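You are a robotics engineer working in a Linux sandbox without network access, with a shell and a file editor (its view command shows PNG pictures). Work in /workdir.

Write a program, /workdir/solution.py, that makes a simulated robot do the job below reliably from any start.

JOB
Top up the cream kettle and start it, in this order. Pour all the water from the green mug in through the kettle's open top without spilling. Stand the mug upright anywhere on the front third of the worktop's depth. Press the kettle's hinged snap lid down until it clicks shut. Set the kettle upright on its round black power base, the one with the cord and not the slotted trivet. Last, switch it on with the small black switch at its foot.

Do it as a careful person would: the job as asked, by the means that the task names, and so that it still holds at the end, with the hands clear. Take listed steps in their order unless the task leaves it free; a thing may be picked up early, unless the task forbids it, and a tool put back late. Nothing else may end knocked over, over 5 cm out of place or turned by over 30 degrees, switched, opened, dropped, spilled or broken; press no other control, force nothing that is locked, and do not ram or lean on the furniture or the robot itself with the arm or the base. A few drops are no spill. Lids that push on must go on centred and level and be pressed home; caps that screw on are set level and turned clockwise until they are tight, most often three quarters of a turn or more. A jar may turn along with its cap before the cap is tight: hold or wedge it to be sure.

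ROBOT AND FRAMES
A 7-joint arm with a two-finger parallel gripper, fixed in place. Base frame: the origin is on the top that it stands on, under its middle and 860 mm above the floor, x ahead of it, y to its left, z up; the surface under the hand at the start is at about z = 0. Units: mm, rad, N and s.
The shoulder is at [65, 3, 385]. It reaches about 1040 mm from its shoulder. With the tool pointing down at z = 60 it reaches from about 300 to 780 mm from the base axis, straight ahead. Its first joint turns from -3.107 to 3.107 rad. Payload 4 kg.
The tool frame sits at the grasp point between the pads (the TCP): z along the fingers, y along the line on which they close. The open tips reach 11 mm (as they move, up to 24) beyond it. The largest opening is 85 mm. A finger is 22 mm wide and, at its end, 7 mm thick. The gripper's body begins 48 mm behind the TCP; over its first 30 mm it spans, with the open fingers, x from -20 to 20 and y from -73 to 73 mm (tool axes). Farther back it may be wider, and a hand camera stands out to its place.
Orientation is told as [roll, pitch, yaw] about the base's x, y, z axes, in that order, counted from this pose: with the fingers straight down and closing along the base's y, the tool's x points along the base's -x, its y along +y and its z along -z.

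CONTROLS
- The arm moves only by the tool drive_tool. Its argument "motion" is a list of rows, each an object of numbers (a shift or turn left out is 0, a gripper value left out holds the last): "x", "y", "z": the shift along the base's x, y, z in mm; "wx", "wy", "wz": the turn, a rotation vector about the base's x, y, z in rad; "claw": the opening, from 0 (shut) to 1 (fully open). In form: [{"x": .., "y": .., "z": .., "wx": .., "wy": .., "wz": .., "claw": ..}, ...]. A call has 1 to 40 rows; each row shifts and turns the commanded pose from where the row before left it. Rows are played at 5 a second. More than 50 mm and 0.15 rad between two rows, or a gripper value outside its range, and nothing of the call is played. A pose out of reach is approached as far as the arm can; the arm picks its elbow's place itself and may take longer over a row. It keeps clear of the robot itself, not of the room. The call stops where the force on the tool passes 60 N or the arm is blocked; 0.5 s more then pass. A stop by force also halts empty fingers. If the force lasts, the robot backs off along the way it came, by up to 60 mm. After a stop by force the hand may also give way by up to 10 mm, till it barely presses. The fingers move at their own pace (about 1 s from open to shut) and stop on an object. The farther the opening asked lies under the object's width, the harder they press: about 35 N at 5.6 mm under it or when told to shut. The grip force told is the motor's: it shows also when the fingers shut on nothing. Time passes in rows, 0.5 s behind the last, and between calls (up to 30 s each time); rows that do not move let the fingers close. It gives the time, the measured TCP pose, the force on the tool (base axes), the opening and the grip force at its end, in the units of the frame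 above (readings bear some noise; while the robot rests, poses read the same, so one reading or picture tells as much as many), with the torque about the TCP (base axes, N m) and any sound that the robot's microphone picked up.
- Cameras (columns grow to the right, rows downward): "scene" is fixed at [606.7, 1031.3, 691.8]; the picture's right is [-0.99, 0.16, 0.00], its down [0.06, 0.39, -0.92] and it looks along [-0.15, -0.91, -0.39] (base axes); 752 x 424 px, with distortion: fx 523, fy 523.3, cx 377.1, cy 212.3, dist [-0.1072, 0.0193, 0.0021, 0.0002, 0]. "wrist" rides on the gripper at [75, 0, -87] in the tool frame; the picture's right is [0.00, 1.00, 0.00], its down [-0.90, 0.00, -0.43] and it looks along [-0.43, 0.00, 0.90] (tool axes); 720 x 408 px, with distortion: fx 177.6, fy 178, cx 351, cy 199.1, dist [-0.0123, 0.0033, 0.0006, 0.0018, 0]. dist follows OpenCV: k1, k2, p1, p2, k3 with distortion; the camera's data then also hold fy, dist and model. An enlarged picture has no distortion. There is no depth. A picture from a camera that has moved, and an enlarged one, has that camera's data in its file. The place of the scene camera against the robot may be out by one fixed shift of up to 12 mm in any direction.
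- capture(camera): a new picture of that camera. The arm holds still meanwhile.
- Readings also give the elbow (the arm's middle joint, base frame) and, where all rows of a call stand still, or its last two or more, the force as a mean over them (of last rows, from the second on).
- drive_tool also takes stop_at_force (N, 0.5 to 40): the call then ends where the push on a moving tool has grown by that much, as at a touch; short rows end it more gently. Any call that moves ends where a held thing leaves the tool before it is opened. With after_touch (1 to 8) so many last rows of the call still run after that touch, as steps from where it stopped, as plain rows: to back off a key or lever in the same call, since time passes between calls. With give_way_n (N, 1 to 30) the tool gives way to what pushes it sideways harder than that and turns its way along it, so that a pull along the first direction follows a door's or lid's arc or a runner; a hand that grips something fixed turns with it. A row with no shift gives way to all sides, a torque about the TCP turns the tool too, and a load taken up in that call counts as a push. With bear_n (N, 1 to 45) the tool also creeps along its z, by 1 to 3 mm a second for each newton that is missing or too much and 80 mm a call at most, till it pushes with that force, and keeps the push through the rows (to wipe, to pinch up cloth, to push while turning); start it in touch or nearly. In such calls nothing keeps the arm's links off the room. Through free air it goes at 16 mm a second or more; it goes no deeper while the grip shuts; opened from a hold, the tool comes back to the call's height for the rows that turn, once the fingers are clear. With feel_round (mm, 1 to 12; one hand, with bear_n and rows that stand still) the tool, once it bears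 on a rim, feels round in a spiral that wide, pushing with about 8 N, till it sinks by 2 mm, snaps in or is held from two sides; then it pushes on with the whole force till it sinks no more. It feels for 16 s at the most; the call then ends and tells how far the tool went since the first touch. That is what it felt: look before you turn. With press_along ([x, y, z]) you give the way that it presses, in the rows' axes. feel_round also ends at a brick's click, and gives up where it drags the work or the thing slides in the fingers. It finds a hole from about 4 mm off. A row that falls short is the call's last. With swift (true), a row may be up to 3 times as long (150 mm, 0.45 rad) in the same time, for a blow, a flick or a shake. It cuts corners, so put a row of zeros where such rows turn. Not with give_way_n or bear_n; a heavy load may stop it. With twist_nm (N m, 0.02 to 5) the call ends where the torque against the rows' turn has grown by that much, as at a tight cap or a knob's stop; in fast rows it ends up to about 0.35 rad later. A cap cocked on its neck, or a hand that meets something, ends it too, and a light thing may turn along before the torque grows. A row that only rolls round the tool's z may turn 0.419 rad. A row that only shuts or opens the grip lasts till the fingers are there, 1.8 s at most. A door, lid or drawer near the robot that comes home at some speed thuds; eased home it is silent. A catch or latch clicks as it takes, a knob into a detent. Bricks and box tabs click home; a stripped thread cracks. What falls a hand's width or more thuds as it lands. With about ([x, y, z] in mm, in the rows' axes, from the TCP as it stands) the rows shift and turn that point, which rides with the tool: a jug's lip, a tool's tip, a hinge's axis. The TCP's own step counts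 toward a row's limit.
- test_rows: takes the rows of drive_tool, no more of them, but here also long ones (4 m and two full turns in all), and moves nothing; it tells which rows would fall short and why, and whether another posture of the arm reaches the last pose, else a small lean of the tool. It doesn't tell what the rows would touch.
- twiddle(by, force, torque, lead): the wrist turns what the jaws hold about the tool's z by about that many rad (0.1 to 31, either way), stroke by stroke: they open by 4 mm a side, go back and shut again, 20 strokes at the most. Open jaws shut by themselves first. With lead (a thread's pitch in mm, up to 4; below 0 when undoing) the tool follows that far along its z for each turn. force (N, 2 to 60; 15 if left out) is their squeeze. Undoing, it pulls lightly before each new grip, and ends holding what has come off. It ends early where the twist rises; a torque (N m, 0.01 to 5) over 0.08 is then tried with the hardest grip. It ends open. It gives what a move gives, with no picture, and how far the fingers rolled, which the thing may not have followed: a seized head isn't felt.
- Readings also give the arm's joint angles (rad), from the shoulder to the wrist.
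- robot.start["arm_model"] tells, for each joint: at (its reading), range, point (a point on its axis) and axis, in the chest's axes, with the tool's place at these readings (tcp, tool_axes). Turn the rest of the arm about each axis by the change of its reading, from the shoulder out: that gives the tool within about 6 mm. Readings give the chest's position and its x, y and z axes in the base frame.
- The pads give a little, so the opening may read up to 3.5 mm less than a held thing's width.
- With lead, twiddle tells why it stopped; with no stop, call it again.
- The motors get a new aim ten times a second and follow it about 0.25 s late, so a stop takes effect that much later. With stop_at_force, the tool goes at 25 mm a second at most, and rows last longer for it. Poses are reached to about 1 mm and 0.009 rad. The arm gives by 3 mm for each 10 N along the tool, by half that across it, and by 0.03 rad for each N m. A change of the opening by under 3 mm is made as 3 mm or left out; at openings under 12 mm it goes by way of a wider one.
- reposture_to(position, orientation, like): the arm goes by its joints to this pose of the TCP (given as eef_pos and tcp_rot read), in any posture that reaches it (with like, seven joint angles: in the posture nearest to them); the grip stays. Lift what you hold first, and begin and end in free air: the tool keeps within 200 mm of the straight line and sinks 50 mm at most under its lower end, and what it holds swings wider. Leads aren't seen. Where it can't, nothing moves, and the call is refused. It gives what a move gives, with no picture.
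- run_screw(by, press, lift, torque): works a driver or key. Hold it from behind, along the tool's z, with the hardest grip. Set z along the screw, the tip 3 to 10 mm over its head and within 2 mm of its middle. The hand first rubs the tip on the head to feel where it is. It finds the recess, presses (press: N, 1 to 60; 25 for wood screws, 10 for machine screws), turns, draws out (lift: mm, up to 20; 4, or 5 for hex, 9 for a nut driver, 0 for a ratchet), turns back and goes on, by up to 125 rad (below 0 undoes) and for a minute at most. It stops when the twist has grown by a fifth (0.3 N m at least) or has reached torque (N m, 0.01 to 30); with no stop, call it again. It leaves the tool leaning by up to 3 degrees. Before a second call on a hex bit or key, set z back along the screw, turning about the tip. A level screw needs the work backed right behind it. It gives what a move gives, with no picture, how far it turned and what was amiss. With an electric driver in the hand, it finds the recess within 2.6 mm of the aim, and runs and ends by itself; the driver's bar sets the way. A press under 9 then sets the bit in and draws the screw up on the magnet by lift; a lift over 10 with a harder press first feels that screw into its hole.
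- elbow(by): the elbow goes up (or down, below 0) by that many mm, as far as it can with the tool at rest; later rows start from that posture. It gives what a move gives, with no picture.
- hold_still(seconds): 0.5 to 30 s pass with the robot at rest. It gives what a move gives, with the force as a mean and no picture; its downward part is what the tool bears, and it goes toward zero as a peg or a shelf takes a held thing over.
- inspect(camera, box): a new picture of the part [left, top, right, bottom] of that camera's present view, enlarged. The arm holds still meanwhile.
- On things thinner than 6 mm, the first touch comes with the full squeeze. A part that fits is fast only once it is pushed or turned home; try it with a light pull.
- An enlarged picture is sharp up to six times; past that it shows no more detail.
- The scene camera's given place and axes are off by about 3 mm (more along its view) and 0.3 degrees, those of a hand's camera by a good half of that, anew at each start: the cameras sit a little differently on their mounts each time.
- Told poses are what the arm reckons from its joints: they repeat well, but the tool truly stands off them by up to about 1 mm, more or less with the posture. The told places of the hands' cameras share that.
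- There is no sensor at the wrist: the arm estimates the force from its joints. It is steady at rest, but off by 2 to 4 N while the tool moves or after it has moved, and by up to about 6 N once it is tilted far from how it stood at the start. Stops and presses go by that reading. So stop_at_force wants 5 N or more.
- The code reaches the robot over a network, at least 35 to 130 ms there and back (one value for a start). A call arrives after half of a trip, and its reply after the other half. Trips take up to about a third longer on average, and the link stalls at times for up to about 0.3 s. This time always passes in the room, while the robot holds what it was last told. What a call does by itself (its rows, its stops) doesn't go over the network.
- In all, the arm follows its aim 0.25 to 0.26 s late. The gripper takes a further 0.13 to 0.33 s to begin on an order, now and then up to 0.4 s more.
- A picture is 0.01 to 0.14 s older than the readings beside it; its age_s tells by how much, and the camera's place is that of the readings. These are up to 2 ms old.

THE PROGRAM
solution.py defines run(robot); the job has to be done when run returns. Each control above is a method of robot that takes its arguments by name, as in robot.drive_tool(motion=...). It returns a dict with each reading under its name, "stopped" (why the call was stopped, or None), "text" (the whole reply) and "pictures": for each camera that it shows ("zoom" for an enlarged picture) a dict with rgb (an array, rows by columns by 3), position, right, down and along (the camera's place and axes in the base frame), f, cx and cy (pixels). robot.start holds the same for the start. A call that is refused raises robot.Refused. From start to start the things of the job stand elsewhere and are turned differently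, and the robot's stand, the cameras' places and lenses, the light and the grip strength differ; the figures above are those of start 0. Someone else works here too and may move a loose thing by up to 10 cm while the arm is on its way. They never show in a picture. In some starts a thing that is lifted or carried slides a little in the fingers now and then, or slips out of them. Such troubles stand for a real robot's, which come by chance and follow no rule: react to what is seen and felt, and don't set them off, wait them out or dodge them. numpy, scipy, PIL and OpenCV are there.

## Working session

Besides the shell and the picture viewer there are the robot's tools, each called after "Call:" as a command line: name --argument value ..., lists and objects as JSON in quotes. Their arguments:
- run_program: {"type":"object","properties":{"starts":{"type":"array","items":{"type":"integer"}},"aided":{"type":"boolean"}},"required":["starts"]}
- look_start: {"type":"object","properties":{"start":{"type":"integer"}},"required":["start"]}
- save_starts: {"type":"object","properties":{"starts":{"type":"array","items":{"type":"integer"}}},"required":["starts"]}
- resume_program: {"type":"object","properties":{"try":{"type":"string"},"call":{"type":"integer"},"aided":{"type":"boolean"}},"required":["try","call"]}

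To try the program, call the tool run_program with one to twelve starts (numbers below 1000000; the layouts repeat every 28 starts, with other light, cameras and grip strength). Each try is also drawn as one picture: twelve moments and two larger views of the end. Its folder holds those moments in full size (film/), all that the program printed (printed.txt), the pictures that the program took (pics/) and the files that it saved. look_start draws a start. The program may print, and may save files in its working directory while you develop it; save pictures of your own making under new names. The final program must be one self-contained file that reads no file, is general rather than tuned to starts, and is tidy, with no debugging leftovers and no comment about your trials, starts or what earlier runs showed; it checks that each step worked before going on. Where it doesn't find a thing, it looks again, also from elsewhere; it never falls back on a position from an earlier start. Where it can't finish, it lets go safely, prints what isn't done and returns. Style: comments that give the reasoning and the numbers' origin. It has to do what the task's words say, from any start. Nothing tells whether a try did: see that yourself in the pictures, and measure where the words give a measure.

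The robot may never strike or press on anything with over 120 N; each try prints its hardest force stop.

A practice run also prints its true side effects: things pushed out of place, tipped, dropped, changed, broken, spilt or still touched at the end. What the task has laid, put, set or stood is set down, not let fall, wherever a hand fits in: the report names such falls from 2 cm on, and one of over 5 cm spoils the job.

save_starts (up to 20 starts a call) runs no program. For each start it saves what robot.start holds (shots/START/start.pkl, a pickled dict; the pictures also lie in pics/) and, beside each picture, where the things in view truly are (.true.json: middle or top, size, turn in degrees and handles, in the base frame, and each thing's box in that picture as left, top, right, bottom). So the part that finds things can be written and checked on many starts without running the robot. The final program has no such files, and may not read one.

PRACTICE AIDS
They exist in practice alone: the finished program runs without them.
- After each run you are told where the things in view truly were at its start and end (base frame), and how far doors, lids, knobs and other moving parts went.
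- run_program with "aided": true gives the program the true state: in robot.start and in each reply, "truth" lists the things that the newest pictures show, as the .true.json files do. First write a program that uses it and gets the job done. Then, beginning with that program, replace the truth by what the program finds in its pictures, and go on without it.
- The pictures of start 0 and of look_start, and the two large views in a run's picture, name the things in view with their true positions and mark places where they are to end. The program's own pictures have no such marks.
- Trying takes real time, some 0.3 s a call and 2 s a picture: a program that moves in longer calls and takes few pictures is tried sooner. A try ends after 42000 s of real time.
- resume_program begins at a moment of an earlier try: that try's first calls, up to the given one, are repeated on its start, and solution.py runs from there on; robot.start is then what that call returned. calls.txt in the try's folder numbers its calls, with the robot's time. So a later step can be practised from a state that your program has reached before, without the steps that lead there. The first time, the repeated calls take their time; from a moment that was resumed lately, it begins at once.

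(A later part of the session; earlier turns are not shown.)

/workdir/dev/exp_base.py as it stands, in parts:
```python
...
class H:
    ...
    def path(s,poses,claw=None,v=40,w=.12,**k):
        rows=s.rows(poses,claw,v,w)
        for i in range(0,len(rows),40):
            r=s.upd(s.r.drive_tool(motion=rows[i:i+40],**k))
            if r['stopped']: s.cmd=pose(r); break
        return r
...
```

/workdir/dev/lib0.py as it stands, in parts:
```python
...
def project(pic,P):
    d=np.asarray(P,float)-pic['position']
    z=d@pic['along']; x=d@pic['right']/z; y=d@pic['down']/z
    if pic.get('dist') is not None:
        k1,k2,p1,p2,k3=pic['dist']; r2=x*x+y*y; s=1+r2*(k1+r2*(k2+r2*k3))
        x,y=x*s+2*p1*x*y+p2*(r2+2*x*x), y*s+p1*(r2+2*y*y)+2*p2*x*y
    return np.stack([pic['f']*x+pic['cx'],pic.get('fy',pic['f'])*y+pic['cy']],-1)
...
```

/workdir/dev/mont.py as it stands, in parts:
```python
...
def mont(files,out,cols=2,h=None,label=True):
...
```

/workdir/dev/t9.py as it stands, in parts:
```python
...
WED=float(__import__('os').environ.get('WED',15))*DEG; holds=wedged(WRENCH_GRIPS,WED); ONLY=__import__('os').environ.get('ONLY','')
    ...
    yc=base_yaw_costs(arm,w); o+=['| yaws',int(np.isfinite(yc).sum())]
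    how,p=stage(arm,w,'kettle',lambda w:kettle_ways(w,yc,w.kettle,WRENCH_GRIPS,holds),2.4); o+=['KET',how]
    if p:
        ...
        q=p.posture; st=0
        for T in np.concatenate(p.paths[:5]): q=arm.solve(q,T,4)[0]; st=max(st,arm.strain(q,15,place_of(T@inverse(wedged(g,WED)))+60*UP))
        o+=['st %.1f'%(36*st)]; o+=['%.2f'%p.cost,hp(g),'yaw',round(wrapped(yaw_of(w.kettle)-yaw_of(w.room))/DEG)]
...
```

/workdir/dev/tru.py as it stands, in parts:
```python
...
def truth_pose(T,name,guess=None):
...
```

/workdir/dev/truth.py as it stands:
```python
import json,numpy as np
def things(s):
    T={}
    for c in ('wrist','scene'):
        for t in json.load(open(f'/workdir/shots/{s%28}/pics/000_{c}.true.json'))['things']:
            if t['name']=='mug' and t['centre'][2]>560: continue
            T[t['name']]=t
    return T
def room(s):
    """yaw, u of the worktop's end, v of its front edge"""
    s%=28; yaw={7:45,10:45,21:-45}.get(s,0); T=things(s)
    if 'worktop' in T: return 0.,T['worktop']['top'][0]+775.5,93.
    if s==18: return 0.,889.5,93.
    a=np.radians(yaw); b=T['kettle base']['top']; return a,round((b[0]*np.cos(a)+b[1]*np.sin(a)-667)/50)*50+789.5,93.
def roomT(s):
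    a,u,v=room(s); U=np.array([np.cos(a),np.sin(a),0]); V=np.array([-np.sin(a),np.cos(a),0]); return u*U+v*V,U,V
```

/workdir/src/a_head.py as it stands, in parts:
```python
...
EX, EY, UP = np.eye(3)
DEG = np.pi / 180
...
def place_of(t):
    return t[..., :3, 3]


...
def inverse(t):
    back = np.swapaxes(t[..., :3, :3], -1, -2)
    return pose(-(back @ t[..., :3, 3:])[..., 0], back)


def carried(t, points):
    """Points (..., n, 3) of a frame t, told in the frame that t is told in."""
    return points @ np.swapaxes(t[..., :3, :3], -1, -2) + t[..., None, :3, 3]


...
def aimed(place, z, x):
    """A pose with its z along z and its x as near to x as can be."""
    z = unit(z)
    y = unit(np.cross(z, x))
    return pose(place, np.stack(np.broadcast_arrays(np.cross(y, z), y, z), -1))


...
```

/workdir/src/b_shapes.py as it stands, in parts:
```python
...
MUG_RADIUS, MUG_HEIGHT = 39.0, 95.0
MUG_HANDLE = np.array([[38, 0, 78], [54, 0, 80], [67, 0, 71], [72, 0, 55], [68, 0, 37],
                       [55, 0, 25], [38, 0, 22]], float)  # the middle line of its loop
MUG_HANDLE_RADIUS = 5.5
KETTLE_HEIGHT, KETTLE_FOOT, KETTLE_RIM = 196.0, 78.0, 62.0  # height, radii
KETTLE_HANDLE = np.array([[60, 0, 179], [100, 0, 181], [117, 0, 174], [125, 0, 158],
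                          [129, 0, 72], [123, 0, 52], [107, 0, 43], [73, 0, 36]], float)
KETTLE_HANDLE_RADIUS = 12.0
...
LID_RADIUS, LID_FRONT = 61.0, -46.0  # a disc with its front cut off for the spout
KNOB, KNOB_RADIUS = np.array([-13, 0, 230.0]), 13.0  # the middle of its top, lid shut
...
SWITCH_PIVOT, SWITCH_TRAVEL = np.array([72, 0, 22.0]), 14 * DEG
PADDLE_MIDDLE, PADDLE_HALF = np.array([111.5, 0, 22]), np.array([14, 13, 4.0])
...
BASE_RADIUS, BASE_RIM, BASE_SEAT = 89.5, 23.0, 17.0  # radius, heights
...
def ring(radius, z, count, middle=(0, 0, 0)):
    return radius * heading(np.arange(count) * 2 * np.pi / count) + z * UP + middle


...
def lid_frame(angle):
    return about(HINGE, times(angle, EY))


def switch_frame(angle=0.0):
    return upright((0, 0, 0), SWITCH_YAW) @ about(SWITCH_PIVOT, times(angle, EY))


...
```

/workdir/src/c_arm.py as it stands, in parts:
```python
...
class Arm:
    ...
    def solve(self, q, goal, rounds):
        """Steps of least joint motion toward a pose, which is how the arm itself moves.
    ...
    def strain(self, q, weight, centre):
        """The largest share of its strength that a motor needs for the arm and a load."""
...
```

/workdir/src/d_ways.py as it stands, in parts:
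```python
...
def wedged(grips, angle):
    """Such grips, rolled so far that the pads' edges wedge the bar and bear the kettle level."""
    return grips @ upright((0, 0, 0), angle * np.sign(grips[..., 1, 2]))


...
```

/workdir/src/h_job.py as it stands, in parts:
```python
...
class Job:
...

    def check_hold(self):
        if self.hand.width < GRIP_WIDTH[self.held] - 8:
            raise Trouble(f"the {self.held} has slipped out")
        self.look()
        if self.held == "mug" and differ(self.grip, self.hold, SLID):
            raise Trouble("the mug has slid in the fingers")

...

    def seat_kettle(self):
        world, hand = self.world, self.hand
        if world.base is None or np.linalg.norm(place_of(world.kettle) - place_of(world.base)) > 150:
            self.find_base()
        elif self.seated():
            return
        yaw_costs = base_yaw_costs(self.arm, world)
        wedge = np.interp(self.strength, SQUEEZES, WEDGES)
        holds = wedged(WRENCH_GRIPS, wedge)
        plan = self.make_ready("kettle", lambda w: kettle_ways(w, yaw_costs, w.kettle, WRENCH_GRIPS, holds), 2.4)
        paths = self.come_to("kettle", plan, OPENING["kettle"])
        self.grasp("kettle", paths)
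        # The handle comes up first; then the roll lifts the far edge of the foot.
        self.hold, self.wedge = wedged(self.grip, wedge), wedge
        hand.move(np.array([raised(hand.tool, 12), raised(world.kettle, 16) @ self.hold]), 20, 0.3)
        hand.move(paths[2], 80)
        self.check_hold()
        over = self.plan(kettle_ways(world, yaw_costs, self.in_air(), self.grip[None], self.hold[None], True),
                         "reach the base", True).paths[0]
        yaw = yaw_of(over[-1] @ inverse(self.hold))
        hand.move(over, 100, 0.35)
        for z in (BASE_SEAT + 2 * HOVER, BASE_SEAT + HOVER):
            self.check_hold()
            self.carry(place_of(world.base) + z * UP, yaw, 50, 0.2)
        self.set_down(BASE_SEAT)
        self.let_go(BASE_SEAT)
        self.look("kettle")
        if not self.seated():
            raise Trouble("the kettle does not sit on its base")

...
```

```bash
cd /workdir; export OMP_NUM_THREADS=1 OPENBLAS_NUM_THREADS=1; python - <<'E'
s=open('/workdir/dev/t9.py').read()
s=s.replace("""        for T in np.concatenate(p.paths[:5]): q=arm.solve(q,T,4)[0]; st=max(st,arm.strain(q,15,place_of(T@inverse(wedged(g,WED)))+60*UP))""","""        for k,T in enumerate(np.concatenate(p.paths[:5])): q=arm.solve(q,T,4)[0]; st=max(st,(k>2)*arm.strain(q,15,place_of(T@inverse(wedged(g,WED)))+60*UP))""")
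open('/workdir/dev/t9.py','w').write(s)
E
(ONLY=k WED=25 python dev/t9.py 0 $(seq 0 13) > /tmp/k1.txt 2>&1 &) ; ONLY=k WED=10 python dev/t9.py 0 $(seq 14 27) | awk '{for(i=1;i<=NF;i++) if($i=="st") printf "%s:%s ",$1,$(i+1)}'; sleep 15; awk '{for(i=1;i<=NF;i++) if($i=="st") printf "%s:%s ",$1,$(i+1)}' /tmp/k1.txt; echo; (ONLY=m python dev/t9.py 0 $(seq 0 13) > /tmp/k1.txt 2>&1 &) ; ONLY=m python dev/t9.py 0 $(seq 14 27); sleep 100; cat /tmp/k1.txt
```

```text
14:32.0 15:34.1 16:33.5 17:33.8 18:35.4 19:33.5 20:32.7 21:31.4 22:29.7 23:32.3 24:33.3 25:34.1 26:36.0 27:31.8 0:34.0 1:30.9 2:31.8 3:30.5 4:33.4 5:30.8 6:35.0 7:34.8 8:33.9 9:33.7 10:31.8 11:31.2 12:32.9 13:35.0 
14 MUG - 1.56 (150, 52) x100 down 0.06 8s | lid 0.10 0.10
15 MUG - 1.58 (10, 14) x35 down 0.90 5s | lid 0.10 0.01
16 MUG - 1.24 (-50, 14) x100 down 0.68 4s | lid 0.01 0.01
17 MUG - 1.61 (150, 52) x100 down 0.08 5s | lid 0.10 0.10
18 MUG - 1.74 (-150, 52) x115 down 0.22 7s | lid 0.10 0.01
19 MUG - 1.05 (-40, 22) x100 down 0.04 2s | lid 0.01 0.01
20 MUG - 0.88 (50, 14) x35 down 0.71 3s | lid 0.01 0.01
21 MUG - 1.04 (-50, 14) x65 down 0.64 3s | lid 0.01 0.01
22 MUG - 1.44 (-50, 14) x115 down 0.86 5s | lid 0.01 0.01
23 MUG shift#0 43mm -33deg c0.2 0.37 (-50, 14) x35 down 0.18 4s | lid 0.01 0.01
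24 MUG shift#0 27mm 15deg c0.3 1.64 (-40, 22) x100 down 1.02 8s | lid 0.01 0.01
25 MUG - 1.22 (-40, 14) x115 down 0.29 3s | lid 0.01 0.01
26 MUG - 1.39 (150, 52) x5 down 0.11 5s | lid 0.79 0.07
27 MUG - 1.89 (-150, 52) x115 down 0.68 9s | lid 0.01 0.01
0 MUG shift#0 36mm 92deg c0.4 1.73 (-150, 52) x100 down 0.18 18s | lid 0.01 0.01
1 MUG shift#1 59mm -71deg c0.9 1.75 (-40, 14) x100 down 1.09 17s | lid 0.01 0.01
2 MUG - 1.63 (150, 52) x100 down 0.22 6s | lid 0.01 0.01
3 MUG - 1.77 (-10, 22) x100 down 0.08 7s | lid 0.05 0.10
4 MUG shift#0 36mm 51deg c0.8 1.59 (50, 14) x35 down 0.80 18s | lid 0.01 0.01
5 MUG shift#1 55mm 66deg c0.3 1.79 (50, 14) x115 down 0.90 26s | lid 0.01 0.01
6 MUG shift#0 68mm 42deg c0.2 1.54 (0, 22) x65 down 0.37 13s | lid 0.01 0.01
7 MUG shift#6 27mm 61deg c0.5 2.27 (-20, 14) x100 down 1.75 42s | lid 0.01 0.01
8 MUG shift#0 39mm 61deg c0.3 1.78 (40, 14) x100 down 0.36 12s | lid 0.19 0.14
9 MUG - 0.71 (50, 14) x35 down 0.81 2s | lid 0.01 0.01
```

```bash
cd /workdir; export OMP_NUM_THREADS=1 OPENBLAS_NUM_THREADS=1; sed -i 's/WRENCH_GRIPS, holds), 2.4)/WRENCH_GRIPS, holds), 1.4)/' src/h_job.py; sed -i 's/WRENCH_GRIPS,holds),2.4)/WRENCH_GRIPS,holds),1.4)/' dev/t9.py; cat > dev/looks.py <<'E'
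import pickle,cv2,glob,numpy as np
def load_look(f):
    L=pickle.load(open(f,'rb'))
    for p in L['pics'].values(): p['rgb']=cv2.imdecode(p['rgb'],1)
    return L
if __name__=='__main__':
    import sys; sys.path.insert(0,'/workdir/dev'); import mont
    ims=[]
    for f in sorted(glob.glob(sys.argv[1]+'/look*.pkl')):
        L=load_look(f); im=L['pics'][sys.argv[2]]['rgb'][:,:,::-1].copy()
        cv2.putText(im,f[-6:-4]+' '+'>'.join(L['by'][-3:])+' '+','.join(c[0]+':'+str(c[1])[:6] if c[0] in('find','in_hand') else c[0] for c in L['calls'])[:40],(4,20),0,.6,(0,255,255),1); ims.append(im)
    mont.mont(ims,'/tmp/a.png',4,270)
E
python dev/looks.py runs/019_start1 wrist; cat /tmp/k1.txt | tail -4
```

```text
6 MUG shift#0 68mm 42deg c0.2 1.54 (0, 22) x65 down 0.37 13s | lid 0.01 0.01
7 MUG shift#6 27mm 61deg c0.5 2.27 (-20, 14) x100 down 1.75 42s | lid 0.01 0.01
8 MUG shift#0 39mm 61deg c0.3 1.78 (40, 14) x100 down 0.36 12s | lid 0.19 0.14
9 MUG - 0.71 (50, 14) x35 down 0.81 2s | lid 0.01 0.01
```

View /tmp/a.png

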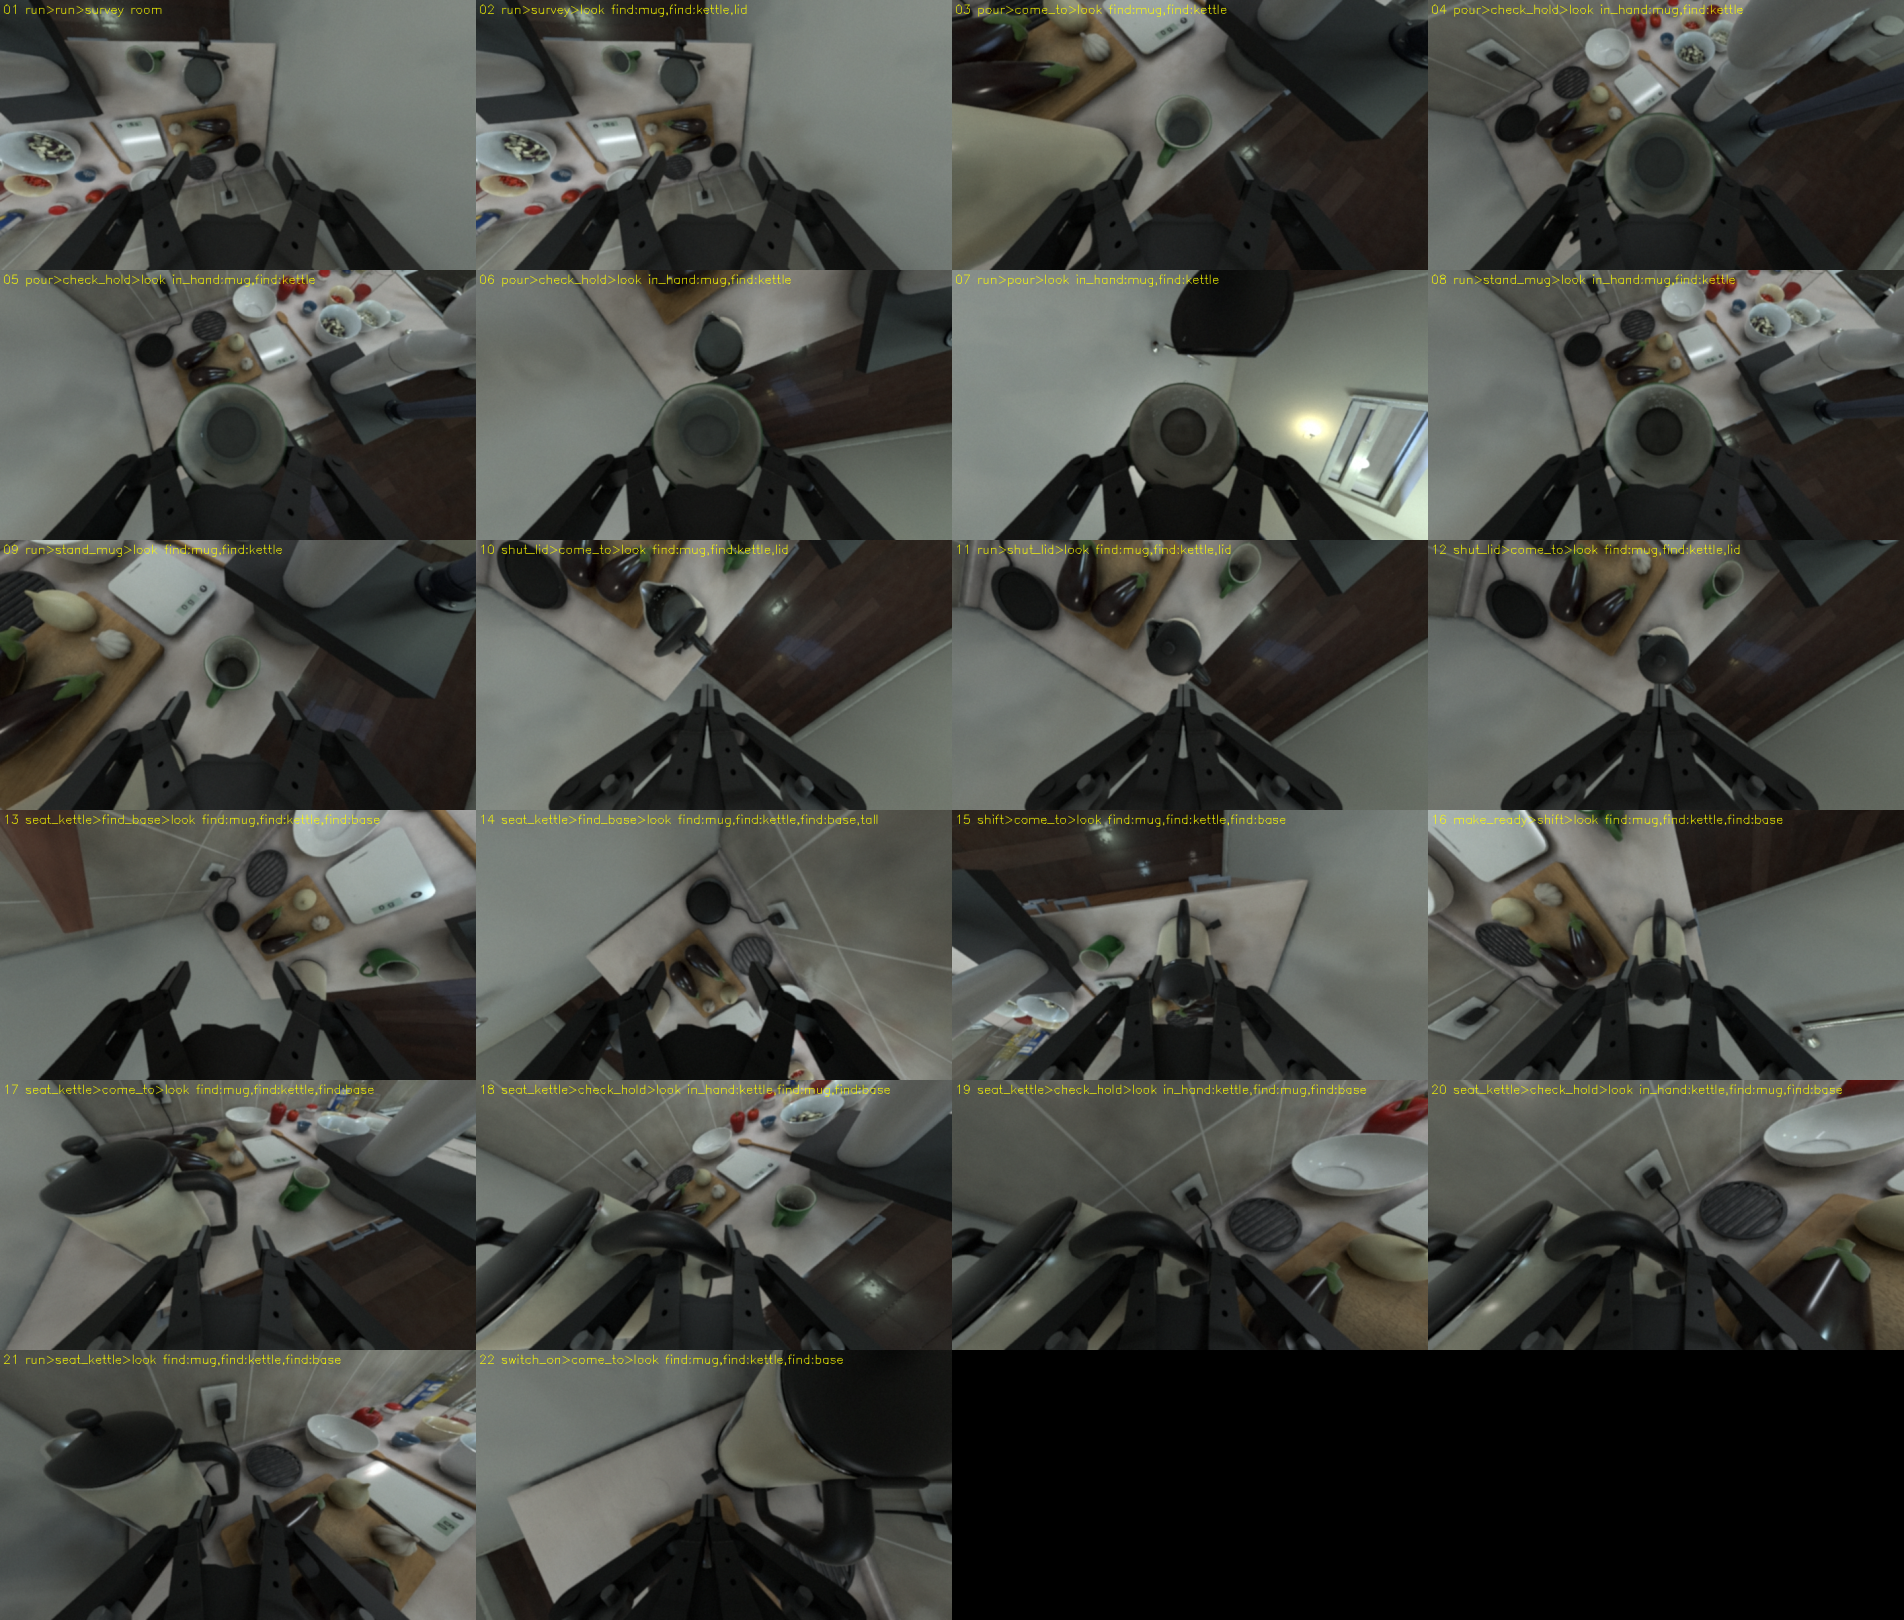

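```bash
cd /workdir; python - <<'E'
import sys; sys.path.insert(0,'dev')
from looks import *; import mont
ims=[]
for s in (319,235,2,13,7,21,1,4,5,6,8,10):
    fs=sorted(glob.glob(f'runs/019_start{s}/look*.pkl')); Ls=[load_look(f) for f in fs]
    pick=[Ls[0]]+[L for L in Ls if L['by'][-3:]==['pour','check_hold','look']][1:2]+[L for L in Ls if L['by'][-3:]==['seat_kettle','check_hold','look']][1:2]
    if len(pick)<3 or s in(235,): continue
    for L in pick:
        im=L['pics']['scene']['rgb'][:,:,::-1].copy(); cv2.putText(im,str(s),(4,20),0,.7,(0,255,255),2); ims.append(im)
mont.mont(ims[:15],'/tmp/a.png',3,330); mont.mont(ims[15:],'/tmp/b.png',3,330)
E
```

```text
(no output)
```

View /tmp/a.png

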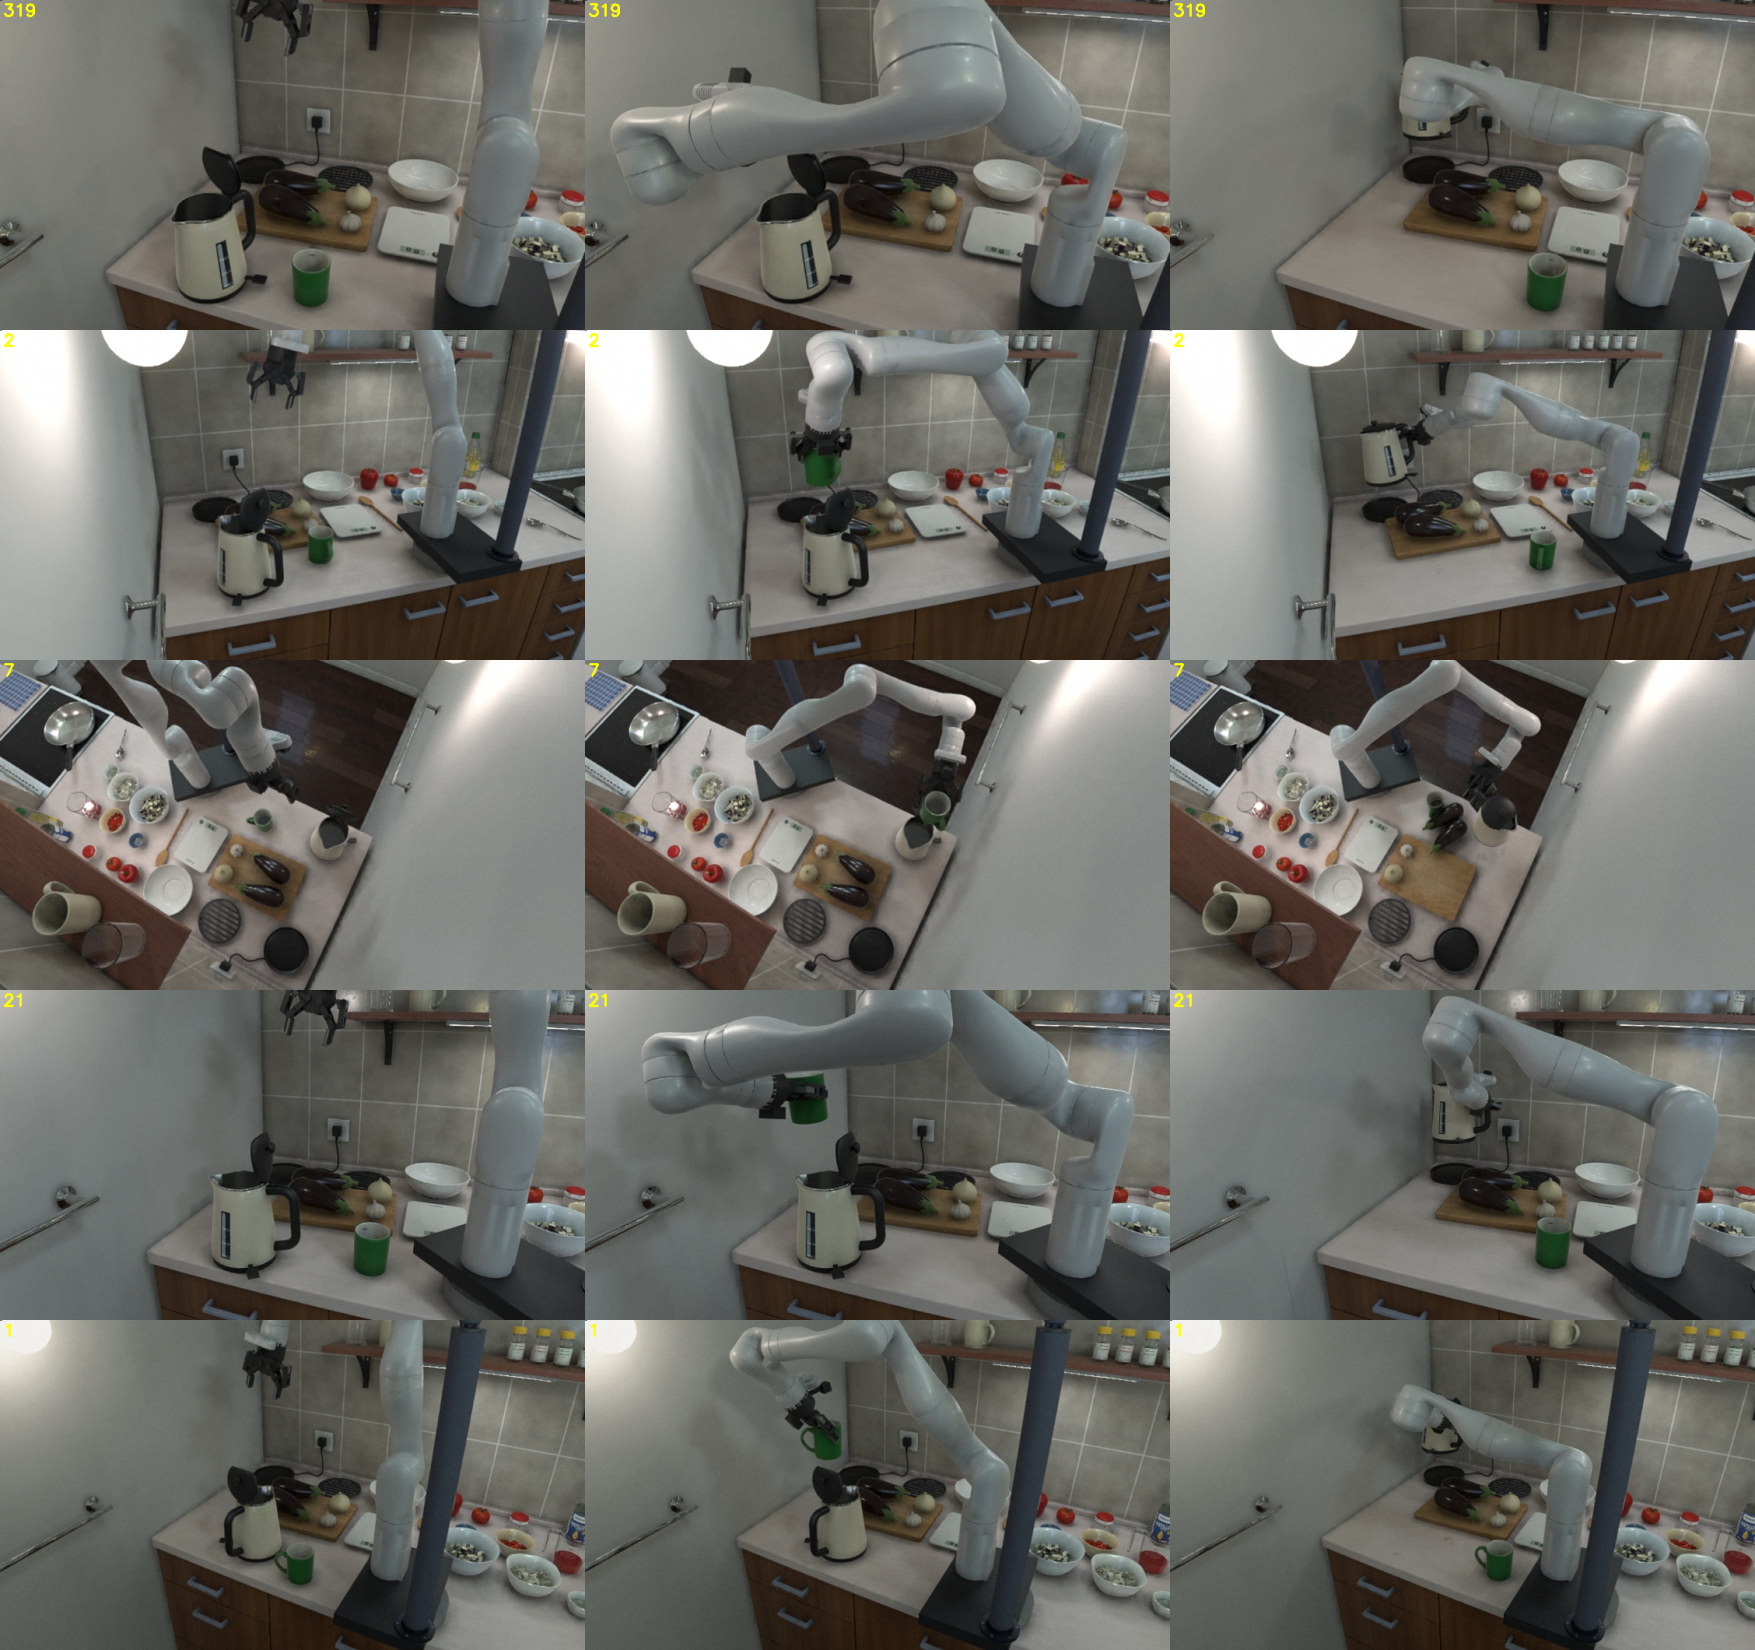

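```bash
cd /workdir; export OMP_NUM_THREADS=1 OPENBLAS_NUM_THREADS=1; cat > src/f_models.py <<'E'
# ---------------------------------------------------------------- how the things look
# A mesh is a stack of four-cornered faces, each with the colour that it shows.

GREEN, CREAM, BLACK, PALE, VAGUE = range(5)  # the last is for what shines or shows through
Mesh = namedtuple("Mesh", "faces colours")


def joined(*meshes):
    return Mesh(*(np.concatenate(part) for part in zip(*meshes)))


def placed(frame, mesh):
    return Mesh(carried(frame, mesh.faces), mesh.colours)


def skin(rings, colour):
    """Faces between rings of points, cut so short that nearer ones can be drawn over farther."""
    rings = np.concatenate([np.linspace(a, b, 1 + int(np.linalg.norm(a - b, axis=1).max() / 16), False)
                            for a, b in zip(rings, rings[1:])] + [rings[-1][None]])
    beside = np.roll(rings, -1, 1)
    faces = np.stack([rings[:-1], beside[:-1], beside[1:], rings[1:]], 2).reshape(-1, 4, 3)
    return Mesh(faces, np.full(len(faces), colour))


def lathe(profile, colour, count=36, middle=(0, 0, 0)):
    """A round shape from its (radius, height) pairs, told from the outside's bottom up."""
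    return skin([ring(radius, z, count, middle) for radius, z in profile], colour)


def tube(line, radius, colour):
    frames = aimed(line, np.gradient(line, axis=0), EY)
    return skin(carried(frames, ring(radius, 0, 12)), colour)


def block(low, high, colour):
    outline = np.array([[0, 0, 0], [1, 0, 0], [1, 1, 0], [0, 1, 0.0]])
    shut = outline * [0, 1, 0] + 0.5 * EX
    return skin(low + np.array([shut, outline, outline + UP, shut + UP]) * (high - low), colour)


def mug_mesh():
    wall = MUG_RADIUS - 4
    return joined(lathe([(0, 0), (MUG_RADIUS - 3, 0), (MUG_RADIUS, 5), (MUG_RADIUS, MUG_HEIGHT - 1),
                         (MUG_RADIUS - 2, MUG_HEIGHT)], GREEN),
                  lathe([(MUG_RADIUS - 2, MUG_HEIGHT), (wall, MUG_HEIGHT - 2), (wall, 8), (0, 8)], PALE),
                  tube(MUG_HANDLE, MUG_HANDLE_RADIUS, GREEN))


def kettle_mesh(lid):
    top = KETTLE_HEIGHT
    cover = lathe([(0, top), (LID_RADIUS, top), (LID_RADIUS, top + 7), (40, top + 14), (0, top + 19)], BLACK)
    cover.faces[..., 0] = np.maximum(cover.faces[..., 0], LID_FRONT)
    knob = lathe([(6, top + 16), (6, KNOB[2] - 11), (KNOB_RADIUS, KNOB[2] - 9), (KNOB_RADIUS, KNOB[2] - 2),
                  (0, KNOB[2])], BLACK, 12, KNOB * EX)
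    paddle = joined(block(PADDLE_MIDDLE - PADDLE_HALF, PADDLE_MIDDLE + PADDLE_HALF, BLACK),
                    block(SWITCH_PIVOT - [0, 4, 3], PADDLE_MIDDLE + [0, 4, 3], BLACK))
    return joined(lathe([(0, 0), (KETTLE_FOOT - 3, 0), (KETTLE_FOOT, 12)], BLACK),
                  lathe([(KETTLE_FOOT, 12), (KETTLE_FOOT, 20), (KETTLE_RIM, top - 6)], CREAM),
                  lathe([(KETTLE_RIM, top - 6), (KETTLE_RIM, top), (KETTLE_RIM - 4, top), (70, 60), (0, 60)], VAGUE),
                  tube(KETTLE_HANDLE, KETTLE_HANDLE_RADIUS, BLACK), placed(switch_frame(), paddle),
                  placed(lid_frame(lid), joined(cover, knob)))


def base_mesh():
    return lathe([(BASE_RADIUS, 0), (BASE_RADIUS, BASE_RIM - 4), (BASE_RADIUS - 4, BASE_RIM),
                  (BASE_RADIUS - 10, BASE_SEAT), (0, BASE_SEAT)], BLACK)
E
cat > dev/vis0.py <<'E'
exec(open('/workdir/dev/load.py').read())
exec(open('/workdir/dev/tru.py').read())
from looks import load_look
import lib0, mont
def truths(L):
    T={n:truth_pose(L['T'],n) for n in ('mug','kettle','base')}
    for c in L['calls']:
        if c[0]=='in_hand' and c[3] is not None: T[c[1]]=c[3]
    T['lid']=L['T']['kettle lid']['now']*DEG if 'kettle lid' in L['T'] else None
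    return T
def npic(p): return {k:(np.array(v,float) if isinstance(v,(list,tuple)) else v) for k,v in p.items()}
def overlay(p,meshes,box=None,k=3):
    p=npic(p); h,w=p['rgb'].shape[:2]; m=joined(*meshes); c=m.faces.mean(1)-p['position']
    ok=((m.faces-p['position'])@p['along']>.3*np.linalg.norm(m.faces-p['position'],axis=-1)).all(1)
    px=(lib0.project(p,m.faces)+.5)*k-.5; lab=np.full((h*k,w*k),9,np.uint8)
    for i in np.argsort(-np.linalg.norm(c,axis=1)):
        if ok[i]: cv2.fillConvexPoly(lab,np.round(px[i]*16).astype(np.int32),int(m.colours[i]),shift=4)
    im=cv2.resize((255*(p['rgb'][:,:,::-1]/255.)**.6).astype(np.uint8),None,fx=k,fy=k,interpolation=cv2.INTER_CUBIC)
    e=(lab!=np.roll(lab,1,0))|(lab!=np.roll(lab,1,1)); yy,xx=np.indices(e.shape); im[e&((xx//3+yy//3)%2==0)]=(255,0,255)
    ys,xs=np.nonzero(lab<9)
    if not len(ys): return im[:50,:50]
    return im[max(ys.min()-25,0):ys.max()+25,max(xs.min()-25,0):xs.max()+25]
def tile(im,W,H):
    s=min(W/im.shape[1],H/im.shape[0]); im=cv2.resize(im,None,fx=s,fy=s,interpolation=cv2.INTER_AREA); o=np.zeros((H,W,3),np.uint8); o[:im.shape[0],:im.shape[1]]=im[:H,:W]; return o
E
cat > dev/v2.py <<'E'
exec(open('/workdir/dev/vis0.py').read())
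ims=[]
for a in sys.argv[2:]:
    s,n,cam=a.split(':'); L=load_look(f'runs/019_start{s}/look{int(n):02d}.pkl'); T=truths(L); name=sys.argv[1]
    m={'mug':mug_mesh,'kettle':lambda:kettle_mesh(T['lid'] or 0),'base':base_mesh}[name]()
    ims.append(tile(overlay(L['pics'][{'w':'wrist','s':'scene'}[cam]],[placed(T[name],m)]),620,520))
mont.mont(ims,'/tmp/a.png',3)
E
python dev/v2.py kettle 1:2:w 1:10:w 1:15:w 1:17:w 1:18:w 1:22:w 21:1:s 319:1:s 2:1:s
```

```text
(no output)
```

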